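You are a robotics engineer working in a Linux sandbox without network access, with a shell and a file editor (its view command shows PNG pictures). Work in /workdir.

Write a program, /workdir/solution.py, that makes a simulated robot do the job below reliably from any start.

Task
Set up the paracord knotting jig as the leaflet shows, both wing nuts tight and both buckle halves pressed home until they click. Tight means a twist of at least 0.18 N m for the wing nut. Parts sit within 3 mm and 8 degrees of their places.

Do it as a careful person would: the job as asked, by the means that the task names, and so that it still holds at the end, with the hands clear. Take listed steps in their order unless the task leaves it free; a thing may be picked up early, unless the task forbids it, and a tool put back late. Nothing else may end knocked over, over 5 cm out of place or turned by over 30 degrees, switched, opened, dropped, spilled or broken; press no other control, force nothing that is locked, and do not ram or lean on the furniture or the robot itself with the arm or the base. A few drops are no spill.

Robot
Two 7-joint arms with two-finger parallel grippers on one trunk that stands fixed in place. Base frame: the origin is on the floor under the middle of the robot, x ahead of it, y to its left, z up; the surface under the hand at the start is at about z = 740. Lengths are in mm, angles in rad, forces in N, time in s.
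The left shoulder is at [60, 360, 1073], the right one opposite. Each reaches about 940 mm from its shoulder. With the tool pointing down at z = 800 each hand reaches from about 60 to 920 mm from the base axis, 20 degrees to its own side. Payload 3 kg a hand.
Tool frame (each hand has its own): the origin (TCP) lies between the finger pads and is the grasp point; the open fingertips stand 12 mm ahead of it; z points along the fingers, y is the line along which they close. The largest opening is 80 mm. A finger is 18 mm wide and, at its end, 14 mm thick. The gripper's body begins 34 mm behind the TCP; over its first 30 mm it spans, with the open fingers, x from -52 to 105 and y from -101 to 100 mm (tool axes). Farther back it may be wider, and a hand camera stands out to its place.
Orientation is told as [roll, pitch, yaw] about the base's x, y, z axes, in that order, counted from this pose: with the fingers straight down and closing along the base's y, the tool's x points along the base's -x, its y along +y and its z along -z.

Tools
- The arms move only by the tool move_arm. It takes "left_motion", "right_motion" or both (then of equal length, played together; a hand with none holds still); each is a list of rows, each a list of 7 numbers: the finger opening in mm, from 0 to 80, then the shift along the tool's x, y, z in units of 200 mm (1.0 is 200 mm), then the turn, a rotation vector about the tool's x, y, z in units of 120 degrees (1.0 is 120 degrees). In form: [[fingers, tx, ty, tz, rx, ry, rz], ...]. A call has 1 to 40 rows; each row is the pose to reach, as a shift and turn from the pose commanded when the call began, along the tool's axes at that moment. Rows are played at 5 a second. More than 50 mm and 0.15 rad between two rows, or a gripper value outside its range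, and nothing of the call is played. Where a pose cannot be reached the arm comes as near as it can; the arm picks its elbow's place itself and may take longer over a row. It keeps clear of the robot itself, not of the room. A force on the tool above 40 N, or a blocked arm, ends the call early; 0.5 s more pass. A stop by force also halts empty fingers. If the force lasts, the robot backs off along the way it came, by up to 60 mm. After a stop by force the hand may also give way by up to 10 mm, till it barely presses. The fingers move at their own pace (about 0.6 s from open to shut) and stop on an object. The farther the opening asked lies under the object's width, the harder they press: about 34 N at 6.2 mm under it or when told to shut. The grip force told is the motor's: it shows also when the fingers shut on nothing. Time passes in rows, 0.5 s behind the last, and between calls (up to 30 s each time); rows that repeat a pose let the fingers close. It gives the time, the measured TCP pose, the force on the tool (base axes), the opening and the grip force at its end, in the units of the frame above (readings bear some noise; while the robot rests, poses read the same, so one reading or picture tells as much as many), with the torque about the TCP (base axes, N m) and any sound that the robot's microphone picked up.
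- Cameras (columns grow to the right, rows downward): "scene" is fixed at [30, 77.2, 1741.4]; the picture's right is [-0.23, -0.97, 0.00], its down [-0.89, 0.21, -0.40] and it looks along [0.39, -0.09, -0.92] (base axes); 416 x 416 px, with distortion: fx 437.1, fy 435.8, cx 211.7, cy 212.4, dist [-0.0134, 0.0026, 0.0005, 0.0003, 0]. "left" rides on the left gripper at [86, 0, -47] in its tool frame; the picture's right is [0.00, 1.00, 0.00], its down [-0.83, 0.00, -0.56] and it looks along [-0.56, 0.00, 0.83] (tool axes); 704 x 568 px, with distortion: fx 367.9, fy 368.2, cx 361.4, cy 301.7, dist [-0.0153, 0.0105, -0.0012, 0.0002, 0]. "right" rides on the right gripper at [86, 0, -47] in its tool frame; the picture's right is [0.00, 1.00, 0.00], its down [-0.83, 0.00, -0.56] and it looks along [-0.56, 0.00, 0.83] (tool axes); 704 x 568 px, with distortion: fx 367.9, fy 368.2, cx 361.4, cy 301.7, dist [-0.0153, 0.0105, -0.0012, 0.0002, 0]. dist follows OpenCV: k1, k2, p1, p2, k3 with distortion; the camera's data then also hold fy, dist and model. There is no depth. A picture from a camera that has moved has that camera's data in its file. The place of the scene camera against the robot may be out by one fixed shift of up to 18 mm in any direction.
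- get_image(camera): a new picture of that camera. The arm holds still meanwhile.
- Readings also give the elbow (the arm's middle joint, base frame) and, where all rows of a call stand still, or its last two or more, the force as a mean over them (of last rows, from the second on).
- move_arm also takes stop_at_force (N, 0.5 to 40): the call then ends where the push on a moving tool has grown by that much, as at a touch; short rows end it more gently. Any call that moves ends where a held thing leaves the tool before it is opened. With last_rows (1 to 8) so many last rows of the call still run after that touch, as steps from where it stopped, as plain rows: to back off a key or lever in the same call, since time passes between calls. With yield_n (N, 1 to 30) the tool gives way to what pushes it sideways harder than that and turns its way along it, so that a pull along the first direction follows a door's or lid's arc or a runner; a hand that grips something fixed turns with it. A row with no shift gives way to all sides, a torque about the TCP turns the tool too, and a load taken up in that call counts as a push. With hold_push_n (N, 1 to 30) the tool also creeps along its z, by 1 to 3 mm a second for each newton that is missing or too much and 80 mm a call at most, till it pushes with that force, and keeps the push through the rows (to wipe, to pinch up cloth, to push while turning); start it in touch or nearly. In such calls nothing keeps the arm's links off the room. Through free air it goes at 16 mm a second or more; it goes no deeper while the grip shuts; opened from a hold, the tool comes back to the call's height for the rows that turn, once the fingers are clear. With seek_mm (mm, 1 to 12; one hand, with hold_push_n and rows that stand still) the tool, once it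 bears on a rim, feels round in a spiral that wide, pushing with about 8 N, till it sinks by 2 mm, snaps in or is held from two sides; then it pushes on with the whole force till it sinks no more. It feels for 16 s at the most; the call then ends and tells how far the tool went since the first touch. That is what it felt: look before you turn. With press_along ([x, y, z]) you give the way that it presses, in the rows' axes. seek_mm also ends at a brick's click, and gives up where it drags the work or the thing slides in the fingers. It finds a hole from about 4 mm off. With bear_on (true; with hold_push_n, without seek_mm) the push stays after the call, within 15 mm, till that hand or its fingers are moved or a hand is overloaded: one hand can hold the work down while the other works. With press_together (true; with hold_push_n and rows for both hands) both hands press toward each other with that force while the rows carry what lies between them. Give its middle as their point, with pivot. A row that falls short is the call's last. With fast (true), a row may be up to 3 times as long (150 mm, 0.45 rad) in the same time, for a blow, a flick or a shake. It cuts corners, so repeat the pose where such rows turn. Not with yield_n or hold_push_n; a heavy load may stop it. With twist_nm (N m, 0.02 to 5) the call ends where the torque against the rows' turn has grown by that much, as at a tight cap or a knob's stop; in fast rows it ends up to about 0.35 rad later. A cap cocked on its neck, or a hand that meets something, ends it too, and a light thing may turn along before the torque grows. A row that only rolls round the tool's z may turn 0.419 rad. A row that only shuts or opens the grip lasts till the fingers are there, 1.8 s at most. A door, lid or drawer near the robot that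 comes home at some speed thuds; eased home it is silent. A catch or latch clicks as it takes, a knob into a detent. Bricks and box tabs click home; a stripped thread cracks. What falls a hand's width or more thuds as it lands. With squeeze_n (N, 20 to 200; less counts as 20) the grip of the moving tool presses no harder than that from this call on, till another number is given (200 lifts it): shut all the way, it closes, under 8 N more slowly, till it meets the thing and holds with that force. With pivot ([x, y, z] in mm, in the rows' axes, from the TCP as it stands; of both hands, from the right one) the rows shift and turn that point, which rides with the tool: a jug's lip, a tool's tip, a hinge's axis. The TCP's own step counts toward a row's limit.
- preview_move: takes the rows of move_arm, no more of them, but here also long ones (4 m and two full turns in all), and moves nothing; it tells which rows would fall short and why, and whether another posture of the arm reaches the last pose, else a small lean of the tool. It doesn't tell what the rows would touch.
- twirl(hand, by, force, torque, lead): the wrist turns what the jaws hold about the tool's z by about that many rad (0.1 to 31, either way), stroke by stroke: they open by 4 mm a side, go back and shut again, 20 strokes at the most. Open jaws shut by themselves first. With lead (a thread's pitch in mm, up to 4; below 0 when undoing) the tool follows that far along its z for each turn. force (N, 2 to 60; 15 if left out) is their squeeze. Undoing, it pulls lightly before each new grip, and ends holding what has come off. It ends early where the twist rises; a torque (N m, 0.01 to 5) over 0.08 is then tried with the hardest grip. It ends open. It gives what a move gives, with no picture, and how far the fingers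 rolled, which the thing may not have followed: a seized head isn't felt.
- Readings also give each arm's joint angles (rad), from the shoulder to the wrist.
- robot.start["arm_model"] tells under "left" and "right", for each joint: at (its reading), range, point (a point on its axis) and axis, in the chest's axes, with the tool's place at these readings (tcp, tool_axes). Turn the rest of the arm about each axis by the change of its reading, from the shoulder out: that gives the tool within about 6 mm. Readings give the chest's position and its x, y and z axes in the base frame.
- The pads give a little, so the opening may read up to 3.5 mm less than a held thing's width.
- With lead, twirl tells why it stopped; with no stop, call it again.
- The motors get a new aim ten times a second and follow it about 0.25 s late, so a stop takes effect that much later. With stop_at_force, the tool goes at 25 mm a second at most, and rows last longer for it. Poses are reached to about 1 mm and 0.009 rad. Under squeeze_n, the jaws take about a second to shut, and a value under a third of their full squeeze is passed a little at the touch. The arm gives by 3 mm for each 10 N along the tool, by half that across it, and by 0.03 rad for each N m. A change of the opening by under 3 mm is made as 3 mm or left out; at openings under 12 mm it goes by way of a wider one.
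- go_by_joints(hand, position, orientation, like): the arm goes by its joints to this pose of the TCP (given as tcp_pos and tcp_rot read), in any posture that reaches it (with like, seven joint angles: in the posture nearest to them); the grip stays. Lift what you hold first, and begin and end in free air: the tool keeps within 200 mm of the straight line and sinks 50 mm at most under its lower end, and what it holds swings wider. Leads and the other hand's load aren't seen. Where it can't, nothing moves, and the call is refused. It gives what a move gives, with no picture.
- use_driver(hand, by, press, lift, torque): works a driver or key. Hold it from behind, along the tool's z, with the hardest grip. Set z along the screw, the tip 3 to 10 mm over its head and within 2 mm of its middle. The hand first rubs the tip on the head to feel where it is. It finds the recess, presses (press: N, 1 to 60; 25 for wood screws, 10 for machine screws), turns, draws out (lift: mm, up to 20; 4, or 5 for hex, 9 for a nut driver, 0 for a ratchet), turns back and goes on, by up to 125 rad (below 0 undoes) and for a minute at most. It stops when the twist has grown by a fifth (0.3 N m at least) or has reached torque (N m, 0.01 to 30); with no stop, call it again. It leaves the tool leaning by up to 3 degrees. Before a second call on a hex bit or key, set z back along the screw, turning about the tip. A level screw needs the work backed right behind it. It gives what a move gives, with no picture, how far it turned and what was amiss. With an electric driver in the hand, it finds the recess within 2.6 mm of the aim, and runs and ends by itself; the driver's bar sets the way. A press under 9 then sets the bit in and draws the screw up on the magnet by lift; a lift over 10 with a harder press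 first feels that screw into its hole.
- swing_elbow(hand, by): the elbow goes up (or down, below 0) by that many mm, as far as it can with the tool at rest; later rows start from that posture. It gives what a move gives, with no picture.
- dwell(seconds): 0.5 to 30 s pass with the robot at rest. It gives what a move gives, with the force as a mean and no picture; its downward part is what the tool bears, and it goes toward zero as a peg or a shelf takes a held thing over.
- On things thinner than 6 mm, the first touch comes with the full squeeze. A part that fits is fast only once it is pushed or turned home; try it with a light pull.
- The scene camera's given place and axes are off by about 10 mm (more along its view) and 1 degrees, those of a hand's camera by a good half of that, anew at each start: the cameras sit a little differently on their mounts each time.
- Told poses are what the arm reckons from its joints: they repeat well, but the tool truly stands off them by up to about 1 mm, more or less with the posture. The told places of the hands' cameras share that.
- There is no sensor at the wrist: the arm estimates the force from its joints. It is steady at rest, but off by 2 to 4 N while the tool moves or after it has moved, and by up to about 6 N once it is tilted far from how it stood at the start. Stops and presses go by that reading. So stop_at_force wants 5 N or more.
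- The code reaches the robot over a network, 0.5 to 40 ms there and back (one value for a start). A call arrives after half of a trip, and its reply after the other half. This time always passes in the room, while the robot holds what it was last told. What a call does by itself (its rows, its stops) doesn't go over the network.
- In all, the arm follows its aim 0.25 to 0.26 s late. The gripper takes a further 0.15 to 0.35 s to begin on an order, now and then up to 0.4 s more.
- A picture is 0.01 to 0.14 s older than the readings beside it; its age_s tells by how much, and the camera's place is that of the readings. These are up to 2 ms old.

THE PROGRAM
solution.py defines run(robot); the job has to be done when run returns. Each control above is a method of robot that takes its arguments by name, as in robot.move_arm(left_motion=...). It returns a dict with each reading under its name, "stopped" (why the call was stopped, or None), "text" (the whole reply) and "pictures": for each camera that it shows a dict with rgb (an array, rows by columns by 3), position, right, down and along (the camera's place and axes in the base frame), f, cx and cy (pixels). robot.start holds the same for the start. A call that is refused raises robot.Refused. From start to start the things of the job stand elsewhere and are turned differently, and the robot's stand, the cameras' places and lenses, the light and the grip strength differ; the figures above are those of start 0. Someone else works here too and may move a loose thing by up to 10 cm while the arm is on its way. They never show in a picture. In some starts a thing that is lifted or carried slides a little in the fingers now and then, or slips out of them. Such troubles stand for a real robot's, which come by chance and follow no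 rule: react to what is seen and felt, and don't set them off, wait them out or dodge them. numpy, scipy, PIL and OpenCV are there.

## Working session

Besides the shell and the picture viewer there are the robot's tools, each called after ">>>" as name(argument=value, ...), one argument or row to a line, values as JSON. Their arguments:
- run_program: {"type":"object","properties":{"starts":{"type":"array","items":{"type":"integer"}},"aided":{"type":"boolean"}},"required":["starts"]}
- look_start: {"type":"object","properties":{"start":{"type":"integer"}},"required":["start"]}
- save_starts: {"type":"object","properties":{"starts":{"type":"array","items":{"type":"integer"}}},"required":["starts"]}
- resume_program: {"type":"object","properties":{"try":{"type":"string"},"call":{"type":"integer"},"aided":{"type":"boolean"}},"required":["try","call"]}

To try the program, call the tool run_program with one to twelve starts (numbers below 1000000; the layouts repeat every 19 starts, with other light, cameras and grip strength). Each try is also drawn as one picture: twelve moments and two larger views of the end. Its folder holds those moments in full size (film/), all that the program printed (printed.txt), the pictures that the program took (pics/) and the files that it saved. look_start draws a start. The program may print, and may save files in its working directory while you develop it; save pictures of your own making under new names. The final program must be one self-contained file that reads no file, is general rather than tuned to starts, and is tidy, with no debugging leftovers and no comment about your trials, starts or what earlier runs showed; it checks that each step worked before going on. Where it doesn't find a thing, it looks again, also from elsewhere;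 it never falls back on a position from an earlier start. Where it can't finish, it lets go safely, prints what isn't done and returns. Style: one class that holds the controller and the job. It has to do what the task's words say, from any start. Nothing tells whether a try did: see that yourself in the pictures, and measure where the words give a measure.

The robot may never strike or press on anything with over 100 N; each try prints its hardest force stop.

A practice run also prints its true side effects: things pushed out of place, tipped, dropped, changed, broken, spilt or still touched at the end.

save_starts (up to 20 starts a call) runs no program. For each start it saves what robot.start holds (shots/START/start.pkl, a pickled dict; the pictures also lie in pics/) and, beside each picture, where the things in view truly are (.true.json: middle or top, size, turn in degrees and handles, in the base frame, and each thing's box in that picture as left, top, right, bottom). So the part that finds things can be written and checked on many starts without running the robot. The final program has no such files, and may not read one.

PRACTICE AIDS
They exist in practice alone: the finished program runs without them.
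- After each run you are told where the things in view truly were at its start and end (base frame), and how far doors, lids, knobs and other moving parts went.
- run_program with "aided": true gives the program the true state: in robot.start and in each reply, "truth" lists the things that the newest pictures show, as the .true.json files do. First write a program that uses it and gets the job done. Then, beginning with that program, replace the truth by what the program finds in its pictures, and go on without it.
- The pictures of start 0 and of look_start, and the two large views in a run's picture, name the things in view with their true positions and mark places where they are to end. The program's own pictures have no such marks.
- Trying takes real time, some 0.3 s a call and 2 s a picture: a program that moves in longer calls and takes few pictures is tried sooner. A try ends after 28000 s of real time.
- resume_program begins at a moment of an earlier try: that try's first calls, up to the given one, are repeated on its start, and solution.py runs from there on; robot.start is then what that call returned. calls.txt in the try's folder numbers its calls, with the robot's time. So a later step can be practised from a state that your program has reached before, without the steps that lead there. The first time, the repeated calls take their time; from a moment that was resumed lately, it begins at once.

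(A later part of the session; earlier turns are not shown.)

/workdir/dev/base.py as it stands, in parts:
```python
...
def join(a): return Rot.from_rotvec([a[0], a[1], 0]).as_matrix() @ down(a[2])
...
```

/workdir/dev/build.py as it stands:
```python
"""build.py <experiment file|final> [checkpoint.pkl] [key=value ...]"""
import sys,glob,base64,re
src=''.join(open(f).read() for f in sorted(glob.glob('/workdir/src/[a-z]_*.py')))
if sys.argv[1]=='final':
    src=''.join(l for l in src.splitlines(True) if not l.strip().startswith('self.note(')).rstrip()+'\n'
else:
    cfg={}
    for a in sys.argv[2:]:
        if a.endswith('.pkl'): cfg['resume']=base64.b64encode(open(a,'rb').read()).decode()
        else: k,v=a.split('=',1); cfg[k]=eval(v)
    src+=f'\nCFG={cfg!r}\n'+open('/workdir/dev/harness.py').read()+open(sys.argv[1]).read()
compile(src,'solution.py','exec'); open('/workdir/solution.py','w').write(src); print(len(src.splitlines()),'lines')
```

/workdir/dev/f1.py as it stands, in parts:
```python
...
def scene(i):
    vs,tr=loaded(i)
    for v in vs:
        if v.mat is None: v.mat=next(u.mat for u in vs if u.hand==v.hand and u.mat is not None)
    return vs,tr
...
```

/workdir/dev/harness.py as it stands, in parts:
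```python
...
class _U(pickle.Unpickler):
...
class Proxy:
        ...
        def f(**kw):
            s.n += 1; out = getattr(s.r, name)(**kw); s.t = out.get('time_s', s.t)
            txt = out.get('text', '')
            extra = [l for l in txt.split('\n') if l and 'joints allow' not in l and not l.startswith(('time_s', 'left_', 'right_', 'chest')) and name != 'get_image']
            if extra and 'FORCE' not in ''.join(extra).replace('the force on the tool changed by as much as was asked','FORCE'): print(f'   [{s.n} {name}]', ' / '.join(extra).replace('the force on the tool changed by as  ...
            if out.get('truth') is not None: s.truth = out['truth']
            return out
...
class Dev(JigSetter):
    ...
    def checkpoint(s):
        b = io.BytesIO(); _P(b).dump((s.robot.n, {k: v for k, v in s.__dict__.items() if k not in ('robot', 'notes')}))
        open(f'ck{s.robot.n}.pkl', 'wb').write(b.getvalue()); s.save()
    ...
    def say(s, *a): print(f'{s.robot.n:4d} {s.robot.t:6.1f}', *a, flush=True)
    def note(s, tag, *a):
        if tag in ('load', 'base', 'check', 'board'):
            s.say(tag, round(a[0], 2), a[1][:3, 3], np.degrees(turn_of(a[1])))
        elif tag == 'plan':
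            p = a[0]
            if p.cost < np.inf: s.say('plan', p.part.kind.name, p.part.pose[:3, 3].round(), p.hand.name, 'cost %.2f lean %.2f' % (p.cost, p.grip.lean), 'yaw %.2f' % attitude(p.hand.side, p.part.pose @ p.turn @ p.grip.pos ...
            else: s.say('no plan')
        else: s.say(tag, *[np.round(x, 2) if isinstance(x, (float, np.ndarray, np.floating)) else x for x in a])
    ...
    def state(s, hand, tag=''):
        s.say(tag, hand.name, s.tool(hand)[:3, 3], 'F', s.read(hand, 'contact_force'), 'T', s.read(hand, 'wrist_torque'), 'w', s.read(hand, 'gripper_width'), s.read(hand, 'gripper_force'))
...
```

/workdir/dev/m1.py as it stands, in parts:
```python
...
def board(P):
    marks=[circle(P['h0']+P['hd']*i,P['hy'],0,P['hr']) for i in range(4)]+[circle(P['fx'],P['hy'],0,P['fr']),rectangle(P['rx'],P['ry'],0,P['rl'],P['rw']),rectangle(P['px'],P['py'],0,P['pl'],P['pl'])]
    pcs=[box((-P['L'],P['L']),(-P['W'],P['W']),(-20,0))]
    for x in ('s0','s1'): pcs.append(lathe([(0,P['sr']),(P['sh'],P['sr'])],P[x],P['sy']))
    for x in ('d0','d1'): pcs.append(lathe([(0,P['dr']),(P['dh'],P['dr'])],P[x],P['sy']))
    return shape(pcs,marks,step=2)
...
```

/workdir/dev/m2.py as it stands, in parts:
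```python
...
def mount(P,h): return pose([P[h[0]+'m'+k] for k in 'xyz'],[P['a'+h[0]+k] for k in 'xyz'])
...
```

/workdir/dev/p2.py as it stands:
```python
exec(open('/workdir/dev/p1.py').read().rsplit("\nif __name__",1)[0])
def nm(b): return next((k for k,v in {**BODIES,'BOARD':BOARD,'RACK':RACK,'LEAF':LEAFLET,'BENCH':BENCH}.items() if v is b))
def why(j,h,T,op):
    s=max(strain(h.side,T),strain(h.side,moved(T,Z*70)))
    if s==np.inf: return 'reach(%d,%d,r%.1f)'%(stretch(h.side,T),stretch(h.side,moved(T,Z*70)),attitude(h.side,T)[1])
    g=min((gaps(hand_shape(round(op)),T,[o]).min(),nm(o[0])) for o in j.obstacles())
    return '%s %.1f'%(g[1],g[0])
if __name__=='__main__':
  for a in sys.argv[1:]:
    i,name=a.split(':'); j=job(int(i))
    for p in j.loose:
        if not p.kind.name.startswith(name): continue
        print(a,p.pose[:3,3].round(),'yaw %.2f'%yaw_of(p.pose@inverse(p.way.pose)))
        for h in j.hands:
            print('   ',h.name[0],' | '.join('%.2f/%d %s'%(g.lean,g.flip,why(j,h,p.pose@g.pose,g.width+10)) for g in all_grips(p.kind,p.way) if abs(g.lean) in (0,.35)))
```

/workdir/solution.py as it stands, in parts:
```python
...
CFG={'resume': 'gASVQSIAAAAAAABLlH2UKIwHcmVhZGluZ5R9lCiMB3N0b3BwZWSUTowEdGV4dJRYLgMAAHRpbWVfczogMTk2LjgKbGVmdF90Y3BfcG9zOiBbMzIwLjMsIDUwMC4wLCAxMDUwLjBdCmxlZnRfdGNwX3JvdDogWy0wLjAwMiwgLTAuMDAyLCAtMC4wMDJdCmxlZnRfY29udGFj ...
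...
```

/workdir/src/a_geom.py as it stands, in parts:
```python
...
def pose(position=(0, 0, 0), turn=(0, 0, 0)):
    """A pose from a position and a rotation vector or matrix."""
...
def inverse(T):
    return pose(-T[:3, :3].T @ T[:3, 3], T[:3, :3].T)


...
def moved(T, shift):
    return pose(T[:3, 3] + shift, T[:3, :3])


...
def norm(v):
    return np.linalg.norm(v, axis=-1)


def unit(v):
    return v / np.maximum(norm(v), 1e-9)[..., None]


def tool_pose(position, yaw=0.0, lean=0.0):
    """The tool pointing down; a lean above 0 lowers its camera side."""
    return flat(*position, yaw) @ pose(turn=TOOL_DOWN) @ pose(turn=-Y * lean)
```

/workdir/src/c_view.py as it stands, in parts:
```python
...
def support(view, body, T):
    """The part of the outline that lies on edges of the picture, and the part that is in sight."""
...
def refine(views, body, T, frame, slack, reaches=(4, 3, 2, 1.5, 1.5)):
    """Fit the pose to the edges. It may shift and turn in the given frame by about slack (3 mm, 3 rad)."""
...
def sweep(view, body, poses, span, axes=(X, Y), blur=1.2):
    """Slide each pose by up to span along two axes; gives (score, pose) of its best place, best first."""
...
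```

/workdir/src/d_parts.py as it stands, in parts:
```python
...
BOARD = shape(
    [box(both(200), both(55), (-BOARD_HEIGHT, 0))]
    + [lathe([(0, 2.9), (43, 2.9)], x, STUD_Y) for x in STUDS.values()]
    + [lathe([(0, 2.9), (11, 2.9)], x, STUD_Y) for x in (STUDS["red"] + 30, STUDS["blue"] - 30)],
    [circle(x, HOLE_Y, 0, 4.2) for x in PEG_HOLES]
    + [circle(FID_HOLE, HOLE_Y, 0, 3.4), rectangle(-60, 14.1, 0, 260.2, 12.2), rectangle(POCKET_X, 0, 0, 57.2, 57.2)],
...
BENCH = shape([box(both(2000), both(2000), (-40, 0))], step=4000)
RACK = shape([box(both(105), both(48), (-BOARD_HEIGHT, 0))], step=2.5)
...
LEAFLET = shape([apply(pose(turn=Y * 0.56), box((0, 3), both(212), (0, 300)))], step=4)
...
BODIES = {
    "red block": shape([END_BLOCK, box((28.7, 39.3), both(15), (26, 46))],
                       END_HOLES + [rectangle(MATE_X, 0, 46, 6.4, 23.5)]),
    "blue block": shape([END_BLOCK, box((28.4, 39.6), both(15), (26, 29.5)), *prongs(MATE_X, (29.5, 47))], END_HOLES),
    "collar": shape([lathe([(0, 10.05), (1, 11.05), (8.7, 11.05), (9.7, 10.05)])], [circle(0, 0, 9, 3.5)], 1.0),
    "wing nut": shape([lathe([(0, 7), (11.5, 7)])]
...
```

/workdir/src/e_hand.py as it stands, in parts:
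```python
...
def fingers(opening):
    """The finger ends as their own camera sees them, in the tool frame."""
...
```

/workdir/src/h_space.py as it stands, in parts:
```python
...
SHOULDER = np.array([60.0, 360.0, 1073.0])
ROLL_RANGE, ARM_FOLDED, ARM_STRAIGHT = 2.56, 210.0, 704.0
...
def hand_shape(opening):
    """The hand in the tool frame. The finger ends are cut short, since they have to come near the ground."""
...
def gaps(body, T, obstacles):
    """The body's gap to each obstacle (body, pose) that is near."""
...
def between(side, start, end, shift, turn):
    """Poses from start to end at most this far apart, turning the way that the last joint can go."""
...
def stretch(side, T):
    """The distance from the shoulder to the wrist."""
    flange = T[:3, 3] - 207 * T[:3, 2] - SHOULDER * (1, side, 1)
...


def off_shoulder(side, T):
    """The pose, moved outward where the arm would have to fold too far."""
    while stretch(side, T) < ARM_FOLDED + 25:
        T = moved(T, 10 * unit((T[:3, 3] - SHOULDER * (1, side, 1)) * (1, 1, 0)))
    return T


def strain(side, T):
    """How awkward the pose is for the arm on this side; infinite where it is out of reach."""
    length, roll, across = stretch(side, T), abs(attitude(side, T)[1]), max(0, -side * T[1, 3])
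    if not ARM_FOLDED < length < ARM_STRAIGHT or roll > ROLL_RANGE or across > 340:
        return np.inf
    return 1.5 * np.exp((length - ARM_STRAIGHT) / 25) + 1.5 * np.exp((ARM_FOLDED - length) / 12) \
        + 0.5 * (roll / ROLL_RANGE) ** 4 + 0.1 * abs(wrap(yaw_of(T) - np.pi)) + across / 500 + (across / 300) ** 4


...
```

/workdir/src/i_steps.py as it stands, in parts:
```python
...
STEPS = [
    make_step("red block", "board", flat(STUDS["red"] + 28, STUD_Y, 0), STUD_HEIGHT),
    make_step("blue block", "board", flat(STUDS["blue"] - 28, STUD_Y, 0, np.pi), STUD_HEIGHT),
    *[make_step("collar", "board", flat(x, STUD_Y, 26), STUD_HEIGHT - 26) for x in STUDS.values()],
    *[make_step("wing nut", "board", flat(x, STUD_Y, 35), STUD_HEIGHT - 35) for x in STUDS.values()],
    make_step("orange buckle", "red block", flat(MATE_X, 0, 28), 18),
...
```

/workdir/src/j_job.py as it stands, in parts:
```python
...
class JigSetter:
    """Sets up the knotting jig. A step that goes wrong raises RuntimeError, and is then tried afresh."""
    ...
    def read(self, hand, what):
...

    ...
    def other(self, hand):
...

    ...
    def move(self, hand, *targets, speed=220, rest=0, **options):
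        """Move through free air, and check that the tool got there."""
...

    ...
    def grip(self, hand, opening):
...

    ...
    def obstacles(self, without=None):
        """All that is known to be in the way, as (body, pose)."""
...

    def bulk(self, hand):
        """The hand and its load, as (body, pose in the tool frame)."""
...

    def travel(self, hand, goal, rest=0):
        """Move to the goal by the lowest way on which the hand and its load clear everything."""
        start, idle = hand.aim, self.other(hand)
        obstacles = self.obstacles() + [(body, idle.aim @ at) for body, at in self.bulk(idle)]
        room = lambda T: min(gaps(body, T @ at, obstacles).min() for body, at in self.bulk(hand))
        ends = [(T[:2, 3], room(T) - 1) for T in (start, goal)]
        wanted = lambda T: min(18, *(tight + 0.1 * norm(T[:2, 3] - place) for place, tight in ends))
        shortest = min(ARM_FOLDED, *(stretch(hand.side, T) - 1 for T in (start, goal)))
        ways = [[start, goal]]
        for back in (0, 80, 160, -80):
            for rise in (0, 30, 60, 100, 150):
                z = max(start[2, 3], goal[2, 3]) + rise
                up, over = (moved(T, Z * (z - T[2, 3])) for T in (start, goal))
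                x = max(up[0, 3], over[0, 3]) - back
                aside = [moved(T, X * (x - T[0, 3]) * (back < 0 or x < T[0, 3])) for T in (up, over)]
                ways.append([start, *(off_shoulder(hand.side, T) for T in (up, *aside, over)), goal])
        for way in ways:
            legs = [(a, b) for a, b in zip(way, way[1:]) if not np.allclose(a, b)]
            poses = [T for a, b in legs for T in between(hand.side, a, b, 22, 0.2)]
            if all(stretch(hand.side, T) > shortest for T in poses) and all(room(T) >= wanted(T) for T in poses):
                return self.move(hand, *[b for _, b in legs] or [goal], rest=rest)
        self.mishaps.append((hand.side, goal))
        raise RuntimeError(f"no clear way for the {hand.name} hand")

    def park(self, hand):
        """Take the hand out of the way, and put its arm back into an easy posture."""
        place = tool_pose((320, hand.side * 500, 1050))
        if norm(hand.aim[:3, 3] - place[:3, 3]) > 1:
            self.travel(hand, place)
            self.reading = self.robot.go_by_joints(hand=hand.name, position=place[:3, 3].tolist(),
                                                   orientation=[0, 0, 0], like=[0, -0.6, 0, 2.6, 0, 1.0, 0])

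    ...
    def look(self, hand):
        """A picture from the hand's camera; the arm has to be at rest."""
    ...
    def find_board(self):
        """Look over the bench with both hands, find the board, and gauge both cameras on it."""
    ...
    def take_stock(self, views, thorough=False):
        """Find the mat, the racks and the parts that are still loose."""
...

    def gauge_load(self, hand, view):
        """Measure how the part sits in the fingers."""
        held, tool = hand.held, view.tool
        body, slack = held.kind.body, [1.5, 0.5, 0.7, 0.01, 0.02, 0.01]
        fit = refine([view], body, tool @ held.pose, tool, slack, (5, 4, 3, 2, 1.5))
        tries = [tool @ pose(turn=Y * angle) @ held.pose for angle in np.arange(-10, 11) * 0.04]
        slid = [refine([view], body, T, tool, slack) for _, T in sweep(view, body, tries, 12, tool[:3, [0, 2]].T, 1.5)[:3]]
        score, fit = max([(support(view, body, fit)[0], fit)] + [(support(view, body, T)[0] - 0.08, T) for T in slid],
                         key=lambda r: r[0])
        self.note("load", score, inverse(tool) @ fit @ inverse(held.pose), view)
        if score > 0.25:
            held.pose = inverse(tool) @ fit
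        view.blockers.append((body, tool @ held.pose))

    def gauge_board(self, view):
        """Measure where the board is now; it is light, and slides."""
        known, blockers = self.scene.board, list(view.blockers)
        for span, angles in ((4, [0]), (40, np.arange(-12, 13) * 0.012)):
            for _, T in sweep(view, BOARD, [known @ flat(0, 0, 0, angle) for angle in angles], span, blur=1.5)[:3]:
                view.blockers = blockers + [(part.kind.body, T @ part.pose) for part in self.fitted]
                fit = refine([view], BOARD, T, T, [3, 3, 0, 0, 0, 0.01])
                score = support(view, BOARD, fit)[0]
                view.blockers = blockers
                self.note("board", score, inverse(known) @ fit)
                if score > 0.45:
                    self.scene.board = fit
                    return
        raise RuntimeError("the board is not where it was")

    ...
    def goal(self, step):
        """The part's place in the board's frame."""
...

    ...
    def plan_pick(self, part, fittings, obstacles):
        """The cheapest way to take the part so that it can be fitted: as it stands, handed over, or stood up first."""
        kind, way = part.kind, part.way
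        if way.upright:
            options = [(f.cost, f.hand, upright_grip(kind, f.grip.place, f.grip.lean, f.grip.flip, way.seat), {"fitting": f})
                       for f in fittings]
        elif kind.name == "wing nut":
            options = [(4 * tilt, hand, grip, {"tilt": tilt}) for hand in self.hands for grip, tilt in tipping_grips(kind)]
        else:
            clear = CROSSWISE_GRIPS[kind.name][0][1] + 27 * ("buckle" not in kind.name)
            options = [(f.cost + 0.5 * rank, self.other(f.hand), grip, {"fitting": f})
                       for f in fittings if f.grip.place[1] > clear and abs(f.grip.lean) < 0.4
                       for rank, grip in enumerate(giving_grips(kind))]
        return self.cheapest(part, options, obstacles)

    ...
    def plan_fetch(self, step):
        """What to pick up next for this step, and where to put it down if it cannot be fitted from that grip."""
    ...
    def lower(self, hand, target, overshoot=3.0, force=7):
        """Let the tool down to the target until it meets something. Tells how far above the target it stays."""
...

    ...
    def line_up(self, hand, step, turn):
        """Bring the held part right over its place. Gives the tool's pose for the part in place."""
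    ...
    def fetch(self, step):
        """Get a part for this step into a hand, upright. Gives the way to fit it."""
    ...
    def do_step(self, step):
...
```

View /workdir/dev/v/lf1.png

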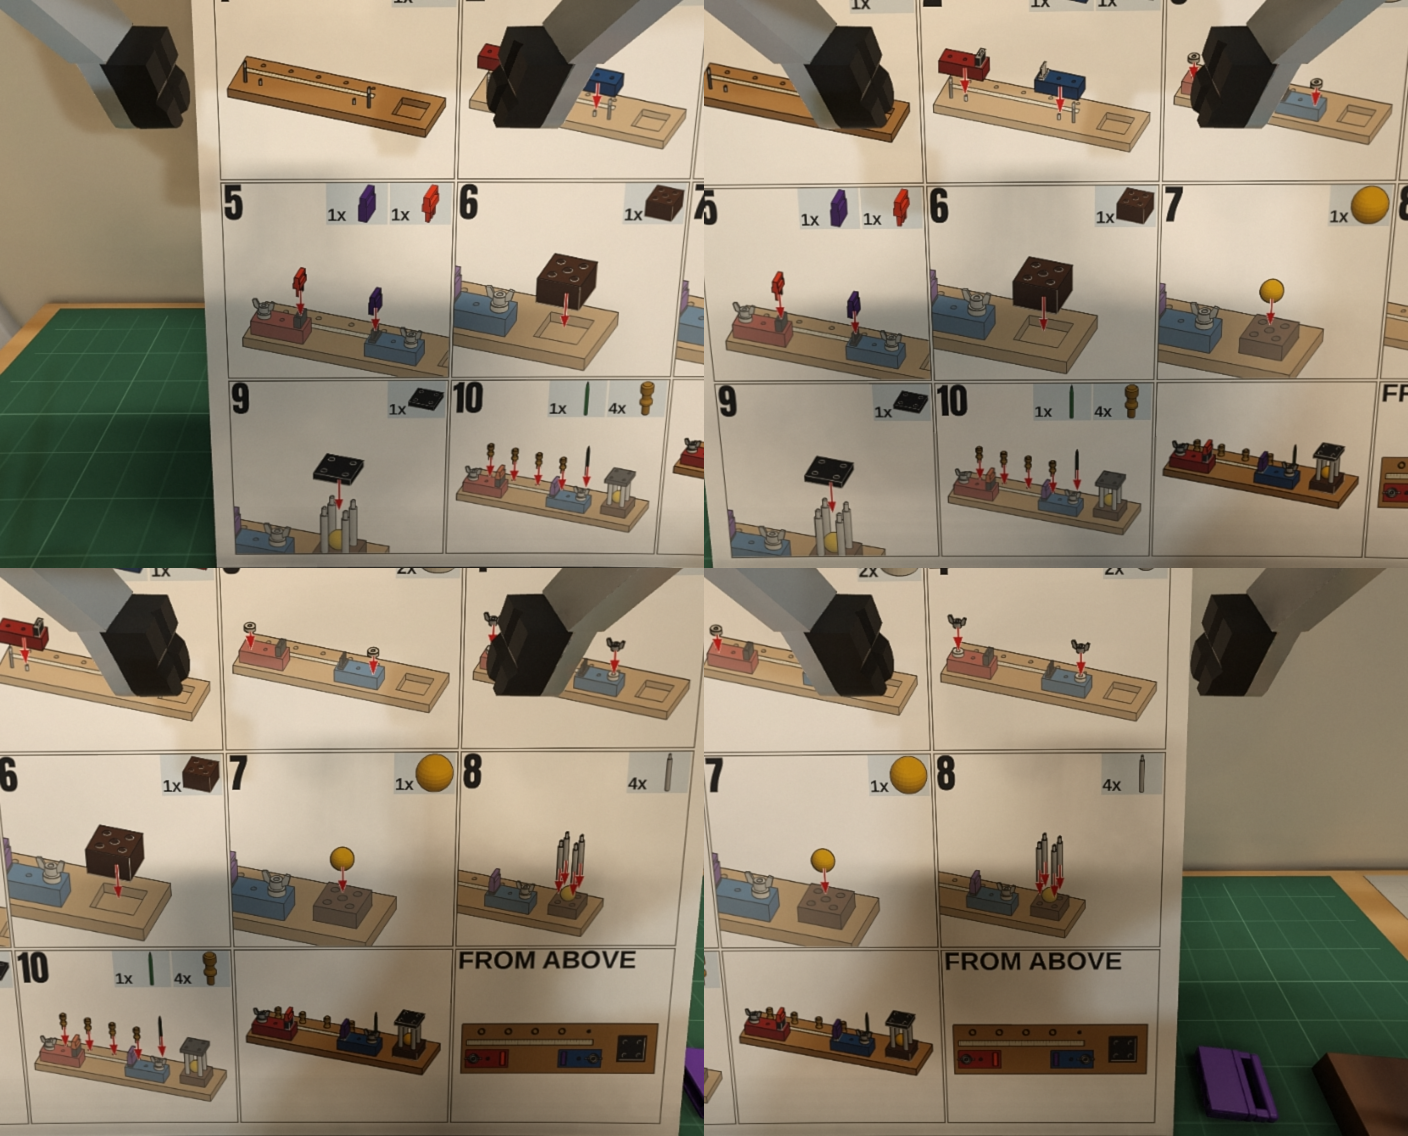

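View /workdir/dev/v/lf0.png

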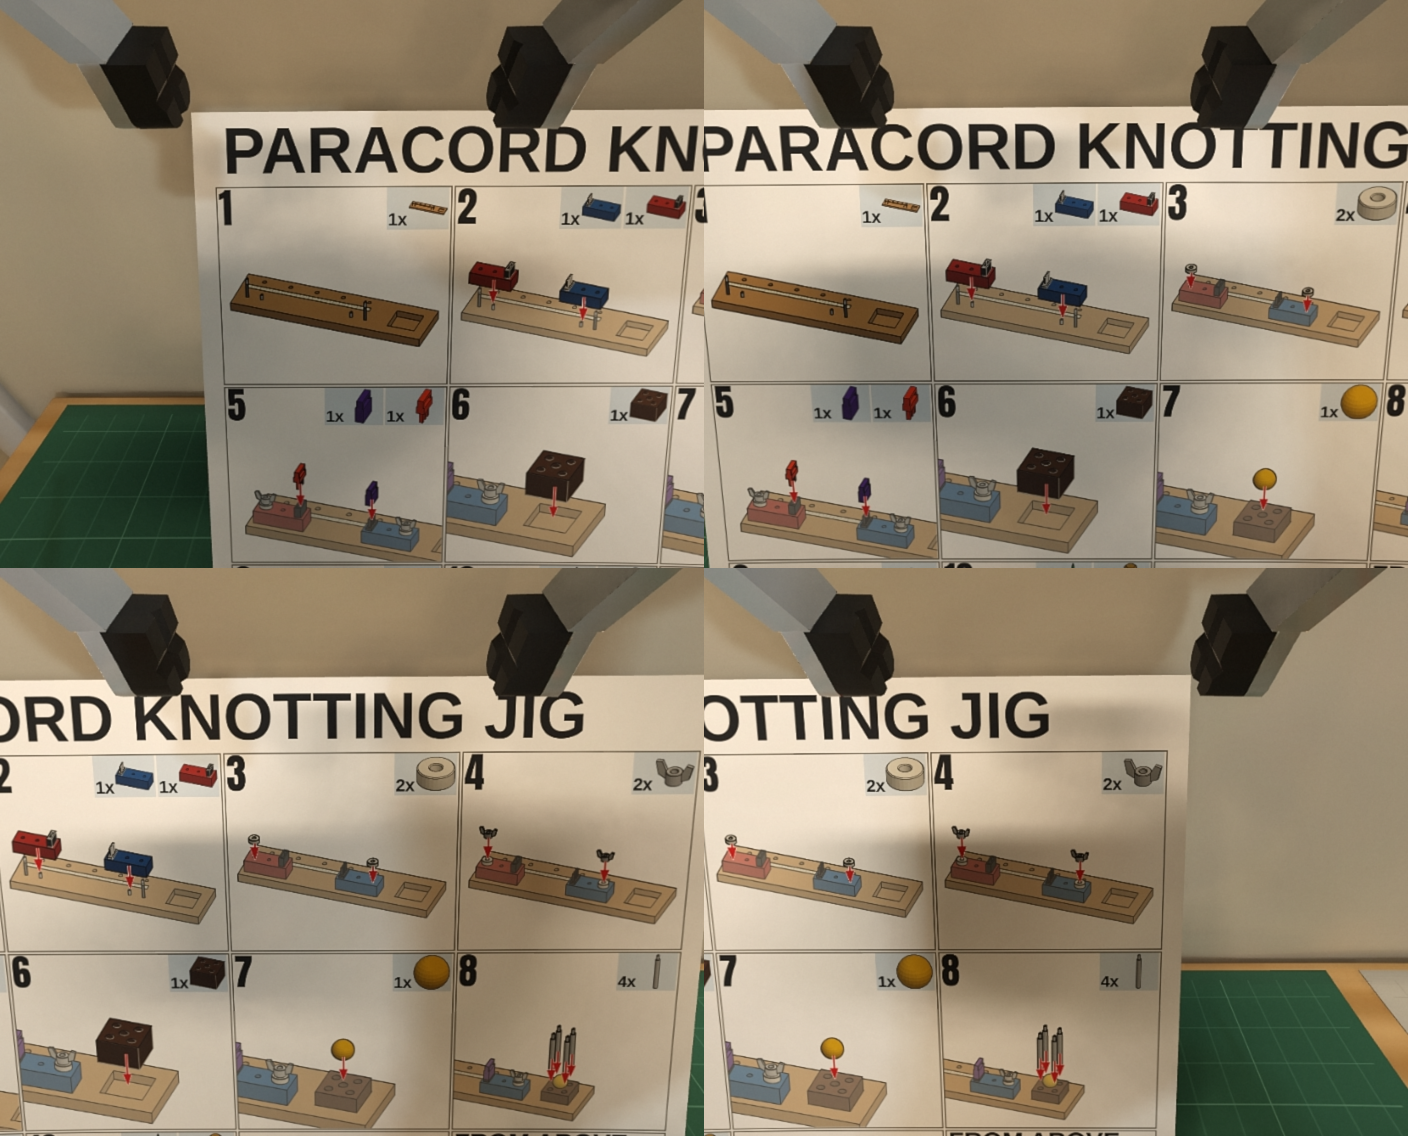

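```bash
cd /workdir && python - <<'E'
import re
p='src/j_job.py'; s=open(p).read()
old=s[s.index('    def gauge_load(self'):s.index('    def gauge_board(self')]
new='''    def gauge_load(self, hand, view):
        """Measure how the part sits in the fingers; it may have slid."""
        held, tool = hand.held, view.tool
        near = Record(**{**vars(view), "blockers": [(fingers(view.opening), tool)]})
        body, slack = held.kind.body, [1.0, 0.4, 0.7, 0.004, 0.008, 0.004]
        fits = [refine([near], body, tool @ held.pose, tool, slack, (5, 4, 3, 2, 1.5))]
        tries = [tool @ pose(turn=Y * angle) @ held.pose for angle in np.arange(-10, 11) * 0.04]
        fits += [refine([near], body, T, tool, np.multiply(slack, [1, 1, 1, 1, 3, 1]))
                 for _, T in sweep(near, body, tries, 12, tool[:3, [0, 2]].T, 1.5)[:3]]
        scores = [support(near, body, T)[0] - 0.12 * (T is not fits[0]) for T in fits]
        fit = fits[np.argmax(scores)]
        self.note("load", max(scores), inverse(tool) @ fit @ inverse(held.pose), view)
        if max(scores) > 0.25:
            held.pose = inverse(tool) @ fit
        view.blockers.append((body, tool @ held.pose))

'''
s=s.replace(old,new)
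s=s.replace("abs(f.grip.lean) < 0.4","abs(f.grip.lean) < 0.2")
open(p,'w').write(s)
E
sed -i 's/all_grips/carrying_grips/; s/g.flip/getattr(g,"flip",9)/' dev/p2.py
cat > dev/x2.py <<'E'
def experiment(j):
    if not CFG.get('resume'):
        t=time.time(); views=j.find_board(); j.say('found',j.scene.board[:3,3],[h.mount[:3,3] for h in j.hands],round(time.time()-t))
        j.take_stock([v for v in views if v.tool[2,3]>940]); j.say('stock',' '.join(f'{p.kind.name[:3]}{p.score*100:.0f}' for p in j.loose),round(time.time()-t))
        j.checkpoint()
    for i in CFG['steps']:
        j.say('== step',i,STEPS[i].kind.name); j.do_step(STEPS[i]); j.checkpoint()
    st=STEPS[4]
    j.fit=f=j.fetch(st); j.hi=f.hand is j.hands[1]
    j.target=j.line_up(f.hand,st,f.turn); j.checkpoint()
    j.say('lower',j.lower(f.hand,j.target)); j.state(f.hand); j.look(f.hand); j.checkpoint()
E
python dev/build.py dev/x2.py "steps=[0,1,2,3]"
```

```text
1445 lines
```

>>> run_program(
  starts=[1],
)

```text
start 1: the program ran to its end; ended at 85 s after 34 calls; force stops 0; side effects: none; picture: runs/017_start1/film.png
truly, at the start (base frame, mm): jig board middle [522.0, 135.0, 772.0], turned -91.0 degrees; red end block middle [338.0, 253.0, 763.0], turned -109.0 degrees; nylon collar middle [701.0, 462.0, 744.0], turned 14.0 degrees; blue end block middle [335.0, 53.0, 764.0], turned 113.0 degrees; nylon collar middle [557.0, -99.0, 744.0], turned 39.0 degrees; rod block middle [362.0, 154.0, 758.0], turned -167.0 degrees; knotting rod middle [532.0, 434.0, 792.0], turned -90.0 degrees; cord peg middle [288.0, 395.0, 760.0], turned -73.0 degrees; knotting rod middle [532.0, 386.0, 792.0], turned -90.0 degrees; cord peg middle [429.0, 482.0, 760.0], turned 172.0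 degrees; knotting rod middle [482.0, 434.0, 792.0], turned -90.0 degrees; cord peg middle [482.0, 483.0, 760.0], turned 24.0 degrees; knotting rod middle [482.0, 386.0, 792.0], turned -90.0 degrees; cord peg middle [430.0, 205.0, 760.0], turned -177.0 degrees; core ball middle [410.0, -61.0, 754.0], turned 58.0 degrees; rod spacer middle [414.0, 38.0, 745.0], turned -103.0 degrees
truly, at the end (base frame, mm): jig board middle [522.0, 135.0, 772.0], turned -91.0 degrees; red end block middle [338.0, 253.0, 763.0], turned -109.0 degrees; nylon collar middle [701.0, 462.0, 744.0], turned 14.0 degrees; blue end block middle [335.0, 53.0, 764.0], turned 113.0 degrees; nylon collar middle [557.0, -99.0, 744.0], turned 39.0 degrees; rod block middle [362.0, 154.0, 758.0], turned -167.0 degrees; knotting rod middle [532.0, 434.0, 792.0], turned -90.0 degrees; cord peg middle [288.0, 395.0, 760.0], turned -73.0 degrees; knotting rod middle [532.0, 386.0, 792.0], turned -90.0 degrees; cord peg middle [429.0, 482.0, 760.0], turned 172.0 degrees; knotting rod middle [482.0, 434.0, 792.0], turned -90.0 degrees; cord peg middle [482.0, 483.0, 760.0], turned 24.0 degrees; knotting rod middle [482.0, 386.0, 792.0], turned -90.0 degrees; cord peg middle [430.0, 205.0, 760.0], turned -177.0 degrees; core ball middle [410.0, -61.0, 754.0], turned 58.0 degrees; rod spacer middle [414.0, 38.0, 745.0], turned -103.0 degrees
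  32   49.6 found [522.35 135.11 760.26] [array([ 3.75,  1.22, -6.04]), array([-4.67, -0.95,  6.39])] 31
  32   49.6 stock red65 blu49 rod68 spa73 bal61 col81 col61 ora64 pur55 peg65 peg63 peg63 peg60 fid66 rod60 rod58 rod56 rod52 win60 win56 71
  32   49.6 == step 0 red block
  32   49.6 plan red block [338. 254. 740.] left cost 2.94 lean 0.00 yaw 1.24
, in do_step
    fitting = self.fetch(step)
  File "solution.py", line 1358, in fetch
    if not self.pick(plan):
           ~~~~~~~~~^^^^^^
  File "solution.py", line 1253, in pick
    self.travel(hand, moved(part.pose @ plan.turn @ grip.pose, Z * HOVER), rest=3)
    ~~~~~~~~~~~^^^^^^^^^^^^^^^^^^^^^^^^^^^^^^^^^^^^^^^^^^^^^^^^^^^^^^^^^^^^^^^^^^^
  File "solution.py", line 958, in travel
    raise RuntimeError(f"no clear way for the {hand.name} hand")
RuntimeError: no clear way for the left hand
```

```bash
cd /workdir && export OMP_NUM_THREADS=1 OPENBLAS_NUM_THREADS=1 && cat > dev/d1.py <<'E'
exec(open('/workdir/dev/see.py').read().rsplit("\nif __name__",1)[0])
def load(f):
    n,st=_U(open(f,'rb')).load(); j=JigSetter.__new__(JigSetter); j.__dict__.update(st); j.note=lambda *a:None; return j
def nm(b): return next((k for k,v in {**BODIES,'BOARD':BOARD,'RACK':RACK,'LEAF':LEAFLET,'BENCH':BENCH}.items() if v is b),'hand')
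E
python - <<'E'
exec(open('dev/d1.py').read())
j=load('runs/017_start1/ck32.pkl')
p=j.plan_fetch(STEPS[0]); h=p.hand
g=moved(p.part.pose@p.turn@p.grip.pose,Z*70)
print(h.aim,g,[x.aim[:3,3] for x in j.hands])
h.opening=p.opening
idle=j.other(h); idle.aim=tool_pose((320,-500,1050))
for T in [h.aim]+between(1,h.aim,g,22,.2):
    print(T[:3,3].round(),round(stretch(1,T)),min((round(gaps(hand_shape(50),T,[o]).min()),nm(o[0])) for o in j.obstacles()))
print(j.scene.leaflet)
E
```

```text
[[  -1.   -0.    0.  320.]
 [  -0.    1.    0.  500.]
 [   0.    0.   -1. 1050.]
 [   0.    0.    0.    1.]] [[ -0.32  -0.95   0.   345.79]
 [ -0.95   0.32   0.   276.86]
 [  0.     0.    -1.   832.26]
 [  0.     0.     0.     1.  ]] [array([ 320.,  500., 1050.]), array([ 582.35, -194.89,  970.  ])]
[ 320.  500. 1050.] 277 (99, 'BENCH')
[ 322.  485. 1035.] 264 (99, 'BENCH')
[ 323.  470. 1021.] 251 (99, 'BENCH')
[ 325.  455. 1006.] 239 (99, 'BENCH')
[327. 440. 992.] 229 (99, 'BENCH')
[329. 426. 977.] 219 (99, 'BENCH')
[330. 411. 963.] 211 (99, 'BENCH')
[332. 396. 948.] 204 (99, 'BENCH')
[334. 381. 934.] 199 (99, 'BENCH')
[335. 366. 919.] 195 (99, 'BENCH')
[337. 351. 905.] 193 (99, 'BENCH')
[339. 336. 890.] 193 (99, 'BENCH')
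[341. 321. 876.] 196 (99, 'BENCH')
[342. 307. 861.] 199 (99, 'BENCH')
[344. 292. 847.] 205 (87, 'rod')
[346. 277. 832.] 212 (99, 'BENCH')
[[  1.     0.05   0.   711.12]
 [ -0.05   1.     0.   122.99]
 [  0.     0.     1.   740.  ]
 [  0.     0.     0.     1.  ]]
```

```bash
cd /workdir && python - <<'E'
p='src/j_job.py'; s=open(p).read()
old=s[s.index('    def travel(self'):s.index('    def park(self')]
new='''    def travel(self, hand, goal, rest=0):
        """Move to the goal by the lowest way on which the hand and its load clear everything."""
        start, idle, side = hand.aim, self.other(hand), hand.side
        obstacles = self.obstacles() + [(body, idle.aim @ at) for body, at in self.bulk(idle)]
        room = lambda T: min(gaps(body, T @ at, obstacles).min() for body, at in self.bulk(hand))
        ends = [(T[:2, 3], room(T) - 1, stretch(side, T) - 1) for T in (start, goal)]
        wanted = lambda T: min(18, *(gap + 0.1 * norm(T[:2, 3] - place) for place, gap, _ in ends))
        least = lambda T: min(ARM_FOLDED + 20, *(length + 0.2 * norm(T[:2, 3] - place) for place, _, length in ends))
        ways = [[start, goal]]
        for back in (0, 80, 160, -80):
            for rise in (0, 30, 60, 100, 150):
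                z = max(start[2, 3], goal[2, 3]) + rise
                up, over = (moved(T, Z * (z - T[2, 3])) for T in (start, goal))
                x = max(up[0, 3], over[0, 3]) - back
                ways.append([start, up, *(moved(T, X * (x - T[0, 3]) * (back < 0 or x < T[0, 3])) for T in (up, over)),
                             over, goal])
        for way in ways:
            poses = [off_shoulder(side, T, least(T)) for a, b in zip(way, way[1:]) if not np.allclose(a, b)
                     for T in between(side, a, b, 33, 0.135)]
            if all(room(T) >= wanted(T) for T in poses):
                return self.move(hand, *poses or [goal], rest=rest)
        self.mishaps.append((side, goal))
        raise RuntimeError(f"no clear way for the {hand.name} hand")

'''
s=s.replace(old,new)
open(p,'w').write(s)
p='src/h_space.py'; s=open(p).read()
old=s[s.index('def off_shoulder'):s.index('def strain')]
new='''def off_shoulder(side, T, least):
    """The pose, moved outward till the wrist is that far from the shoulder."""
    while stretch(side, T) < least:
        T = moved(T, 2 * unit((T[:3, 3] - SHOULDER * (1, side, 1)) * (1, 1, 0)))
    return T


'''
s=s.replace(old,new); open(p,'w').write(s)
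E
python dev/build.py dev/x2.py runs/017_start1/ck32.pkl "steps=[0,1,2,3]"
```

```text
1445 lines
```

>>> resume_program(
  try="017_start1",
  call=32,
)

```text
start 1: the program ran to its end; ended at 120 s after 41 calls; force stops 0; side effects: none; picture: runs/018_start1/film.png
truly, at the start (base frame, mm): jig board middle [522.0, 135.0, 772.0], turned -91.0 degrees; red end block middle [338.0, 253.0, 763.0], turned -109.0 degrees; nylon collar middle [701.0, 462.0, 744.0], turned 14.0 degrees; blue end block middle [335.0, 53.0, 764.0], turned 113.0 degrees; nylon collar middle [557.0, -99.0, 744.0], turned 39.0 degrees; rod block middle [362.0, 154.0, 758.0], turned -167.0 degrees; knotting rod middle [532.0, 434.0, 792.0], turned -90.0 degrees; cord peg middle [288.0, 395.0, 760.0], turned -73.0 degrees; knotting rod middle [532.0, 386.0, 792.0], turned -90.0 degrees; cord peg middle [429.0, 482.0, 760.0], turned 172.0 degrees; knotting rod middle [482.0, 434.0, 792.0], turned -90.0 degrees; cord peg middle [482.0, 483.0, 760.0], turned 24.0 degrees; knotting rod middle [482.0, 386.0, 792.0], turned -90.0 degrees; cord peg middle [430.0, 205.0, 760.0], turned -177.0 degrees; core ball middle [410.0, -61.0, 754.0], turned 58.0 degrees; rod spacer middle [414.0, 38.0, 745.0], turned -103.0 degrees
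truly, at the end (base frame, mm): jig board middle [522.0, 135.0, 772.0], turned -91.0 degrees; red end block middle [502.0, 282.0, 783.0], turned -91.0 degrees; blue end block middle [346.0, -133.0, 764.0], turned -152.0 degrees; nylon collar middle [557.0, -99.0, 744.0], turned 39.0 degrees; rod block middle [362.0, 154.0, 758.0], turned -167.0 degrees; cord peg middle [288.0, 395.0, 760.0], turned -73.0 degrees; knotting rod middle [532.0, 386.0, 792.0], turned -90.0 degrees; cord peg middle [429.0, 482.0, 760.0], turned 172.0 degrees; knotting rod middle [482.0, 434.0, 792.0], turned -90.0 degrees; cord peg middle [482.0, 483.0, 760.0], turned 24.0 degrees; knotting rod middle [482.0, 386.0, 792.0], turned -90.0 degrees; cord peg middle [430.0, 205.0, 760.0], turned -177.0 degrees; core ball middle [410.0, -61.0, 754.0], turned 58.0 degrees; rod spacer middle [414.0, 38.0, 745.0], turned -103.0 degrees; lacing fid middle [481.0, -166.0, 784.0], turned -67.0 degrees; pronged buckle middle [467.0, -108.0, 745.0], turned -30.0 degrees
  32    0.0 == step 0 red block
  32    0.0 plan red block [338. 254. 740.] left cost 2.94 lean 0.00 yaw 1.24
  43   66.6 load 0.55 [0.44 0.04 0.17] [ 0.08  0.61 -0.03]
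  43   66.6 board 0.86 [-0.36 -0.77  0.  ] [ 0.    0.   -0.13]
  43   66.6 base 0.86 [-0.04  0.06 -0.15] [ 0.    0.   -0.02]
  45   72.8 lower -0.23 [-0.02  0.    0.23]
  47   75.0 == step 1 blue block
  47   75.0 plan blue block [335.  53. 740.] left cost 2.36 lean 0.00 yaw -1.17
  49   80.6 plan blue block [335.  53. 740.] left cost 0.55 lean 0.00 yaw -1.17
  63  102.9 plan blue block [ 352. -135.  740.] right cost 2.08 lean 0.00 yaw 0.52
   [73 move_arm] stopped in row 1 (right hand): the held thing left the tool
ck
    self.rise(hand, 30)
    ~~~~~~~~~^^^^^^^^^^
  File "solution.py", line 913, in rise
    self.move(hand, moved(hand.aim, Z * height), speed=speed)
    ~~~~~~~~~^^^^^^^^^^^^^^^^^^^^^^^^^^^^^^^^^^^^^^^^^^^^^^^^
  File "solution.py", line 901, in move
    raise RuntimeError(f"the {hand.name} hand did not get there: {self.reading['stopped']}")
RuntimeError: the right hand did not get there: stopped in row 1 (right hand): the held thing left the tool; the commanded pose is now the measured one
```

```bash
cd /workdir && export OMP_NUM_THREADS=1 OPENBLAS_NUM_THREADS=1 && tail -28 runs/018_start1/calls.txt | cut -c1-200; python dev/see.py 018 49r 51r 65r
```

```text
46 73.9 s move_arm
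47 75.0 s move_arm
48 80.6 s move_arm
49 80.6 s get_image
50 85.3 s move_arm
51 85.3 s get_image
52 87.2 s move_arm
53 88.4 s move_arm
54 90.1 s move_arm
55 91.2 s move_arm
56 92.4 s move_arm
57 93.3 s move_arm
58 96.6 s move_arm
59 98.1 s move_arm
60 99.3 s move_arm
61 100.6 s move_arm
62 101.7 s move_arm
63 102.9 s move_arm
64 107.8 s move_arm
65 108.7 s go_by_joints
66 112.6 s move_arm
67 112.7 s get_image
68 114.6 s move_arm
69 115.7 s move_arm
70 117.4 s move_arm
71 118.6 s move_arm
72 119.7 s move_arm
73 120.2 s move_armTraceback (most recent call last):
  File "/workdir/dev/see.py", line 14, in <module>
    c,*z=a.split(':'); raw=c.endswith('r'); v=view_of(run,int(c.rstrip('r')),N); it=[] if raw else v.fits
                                              ~~~~~~~^^^^^^^^^^^^^^^^^^^^^^^^^^
  File "/workdir/dev/see.py", line 6, in view_of
    N=N or notes(run); n=next(n for n in N if n[0]=='view' and n[1]==call)
                         ~~~~^^^^^^^^^^^^^^^^^^^^^^^^^^^^^^^^^^^^^^^^^^^^^
StopIteration
```

View /workdir/dev/v/a.png

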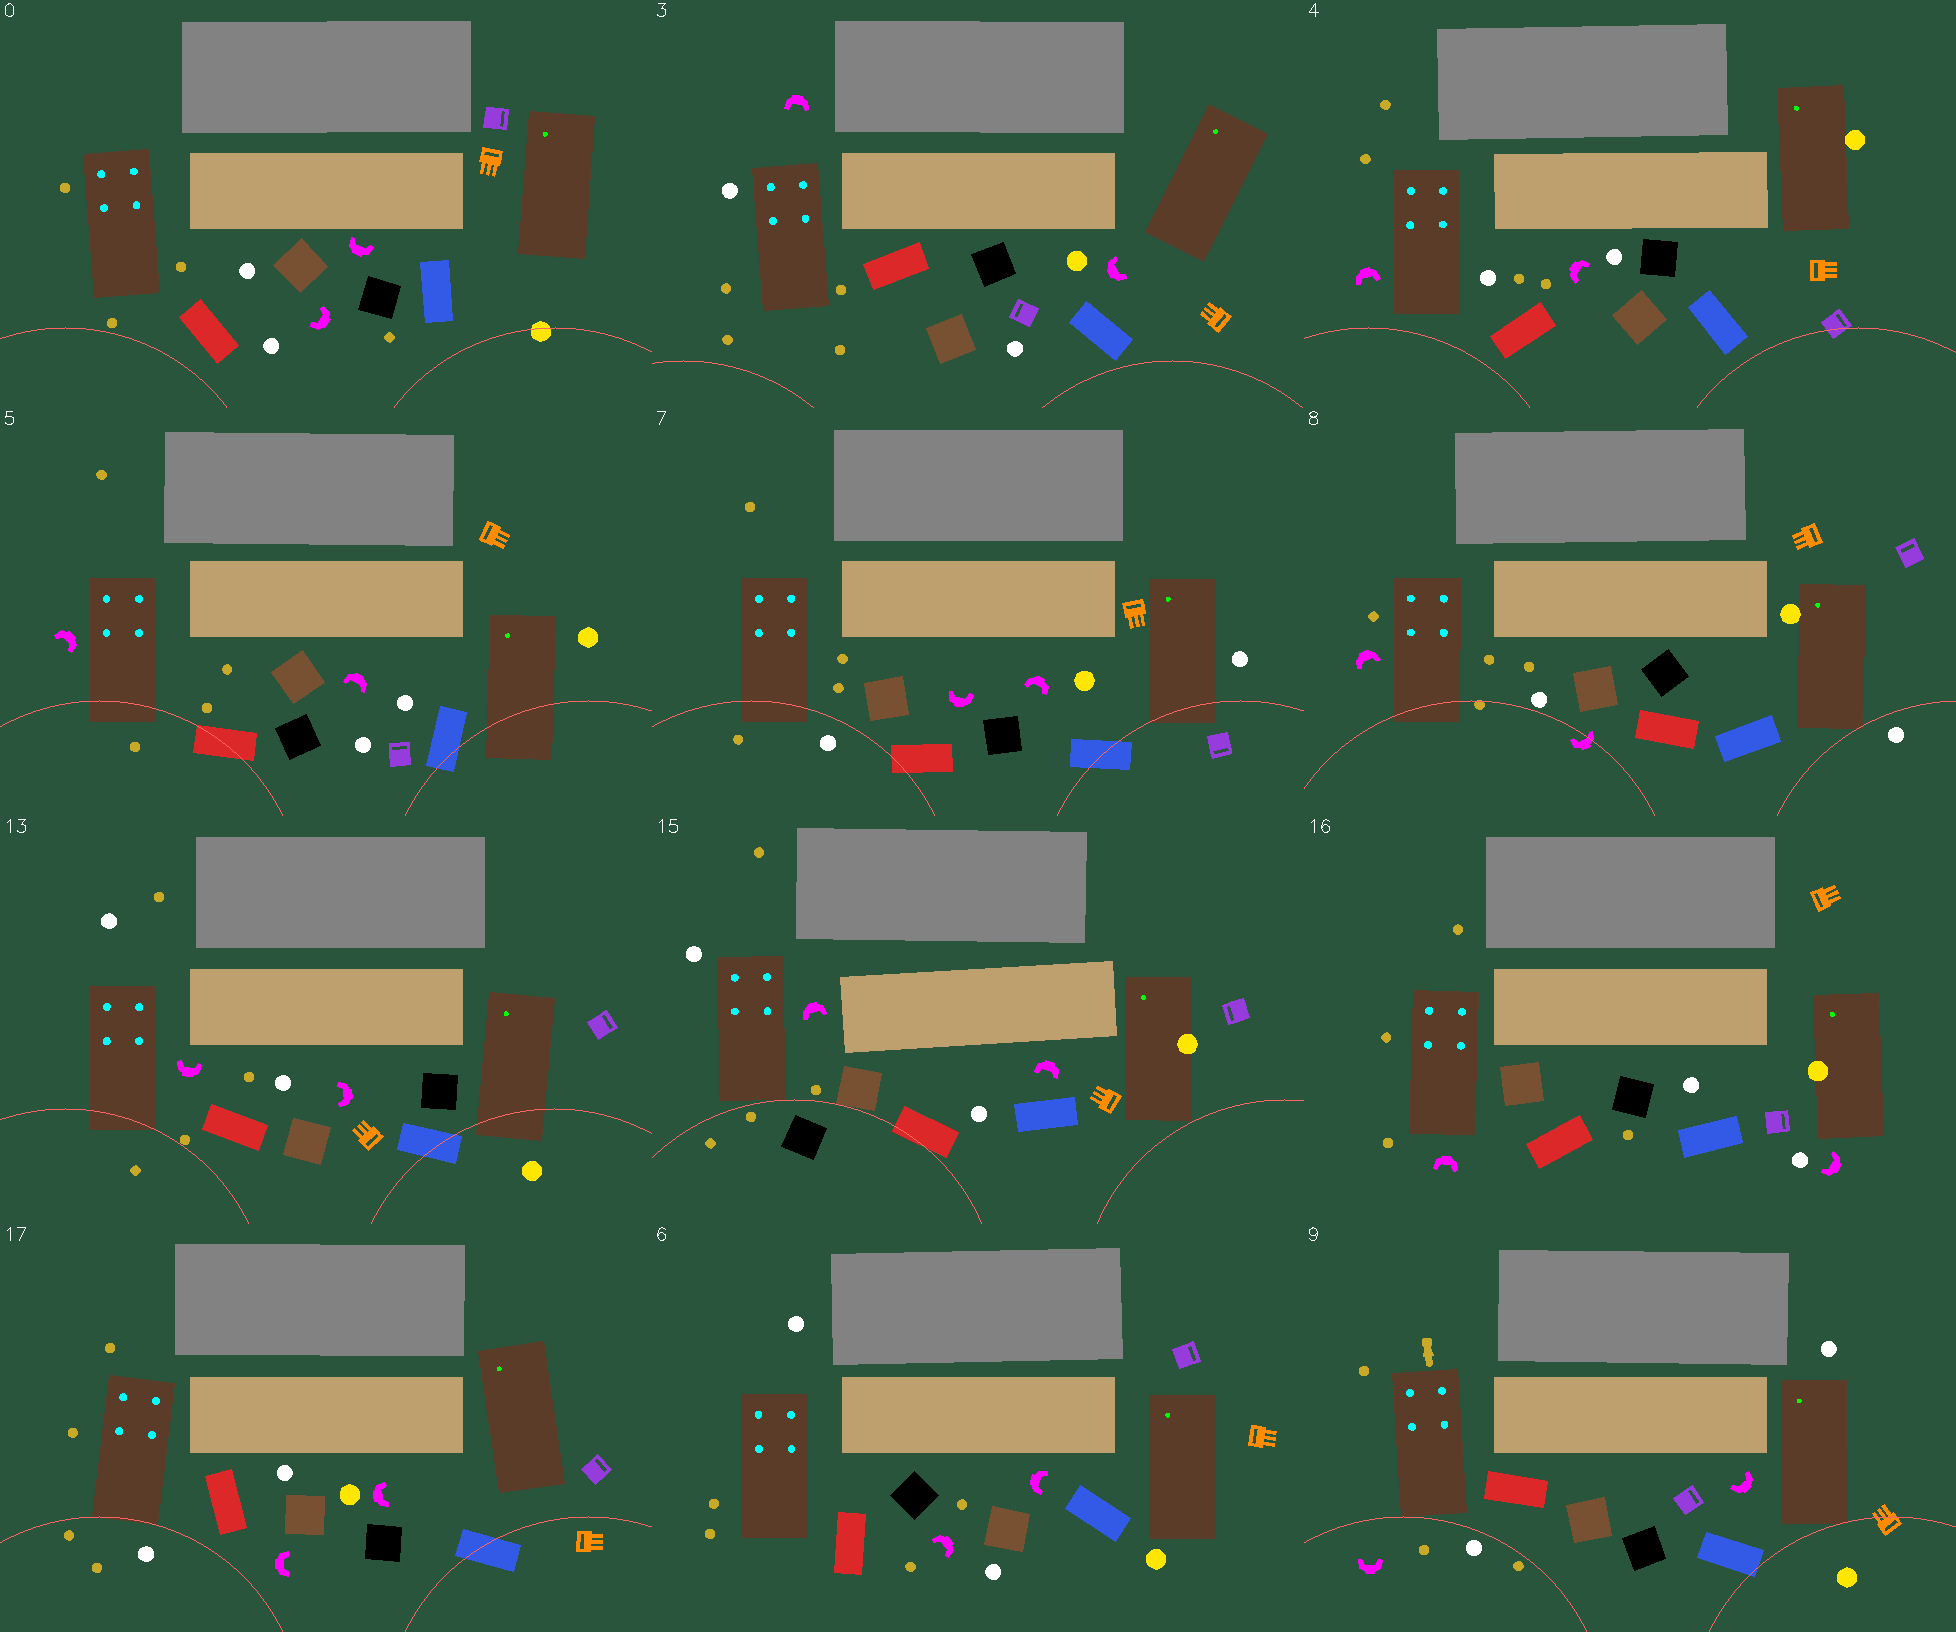

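```bash
cd /workdir && export OMP_NUM_THREADS=1 OPENBLAS_NUM_THREADS=1 && python dev/see.py 018 49r 51r 67r; ls runs/018_start1/film runs/018_start1/pics
```

```text
runs/018_start1/film:
00_0s.png
01_12s.png
02_17s.png
03_31s.png
04_45s.png
05_53s.png
06_64s.png
07_73s.png
08_87s.png
09_98s.png
10_108s.png
11_120s.png

runs/018_start1/pics:
040_right.json
040_right.png
045_left.json
045_left.png
054_left.json
054_left.png
062_left.json
062_left.png
064_left.json
064_left.png
084_right.json
084_right.png
```

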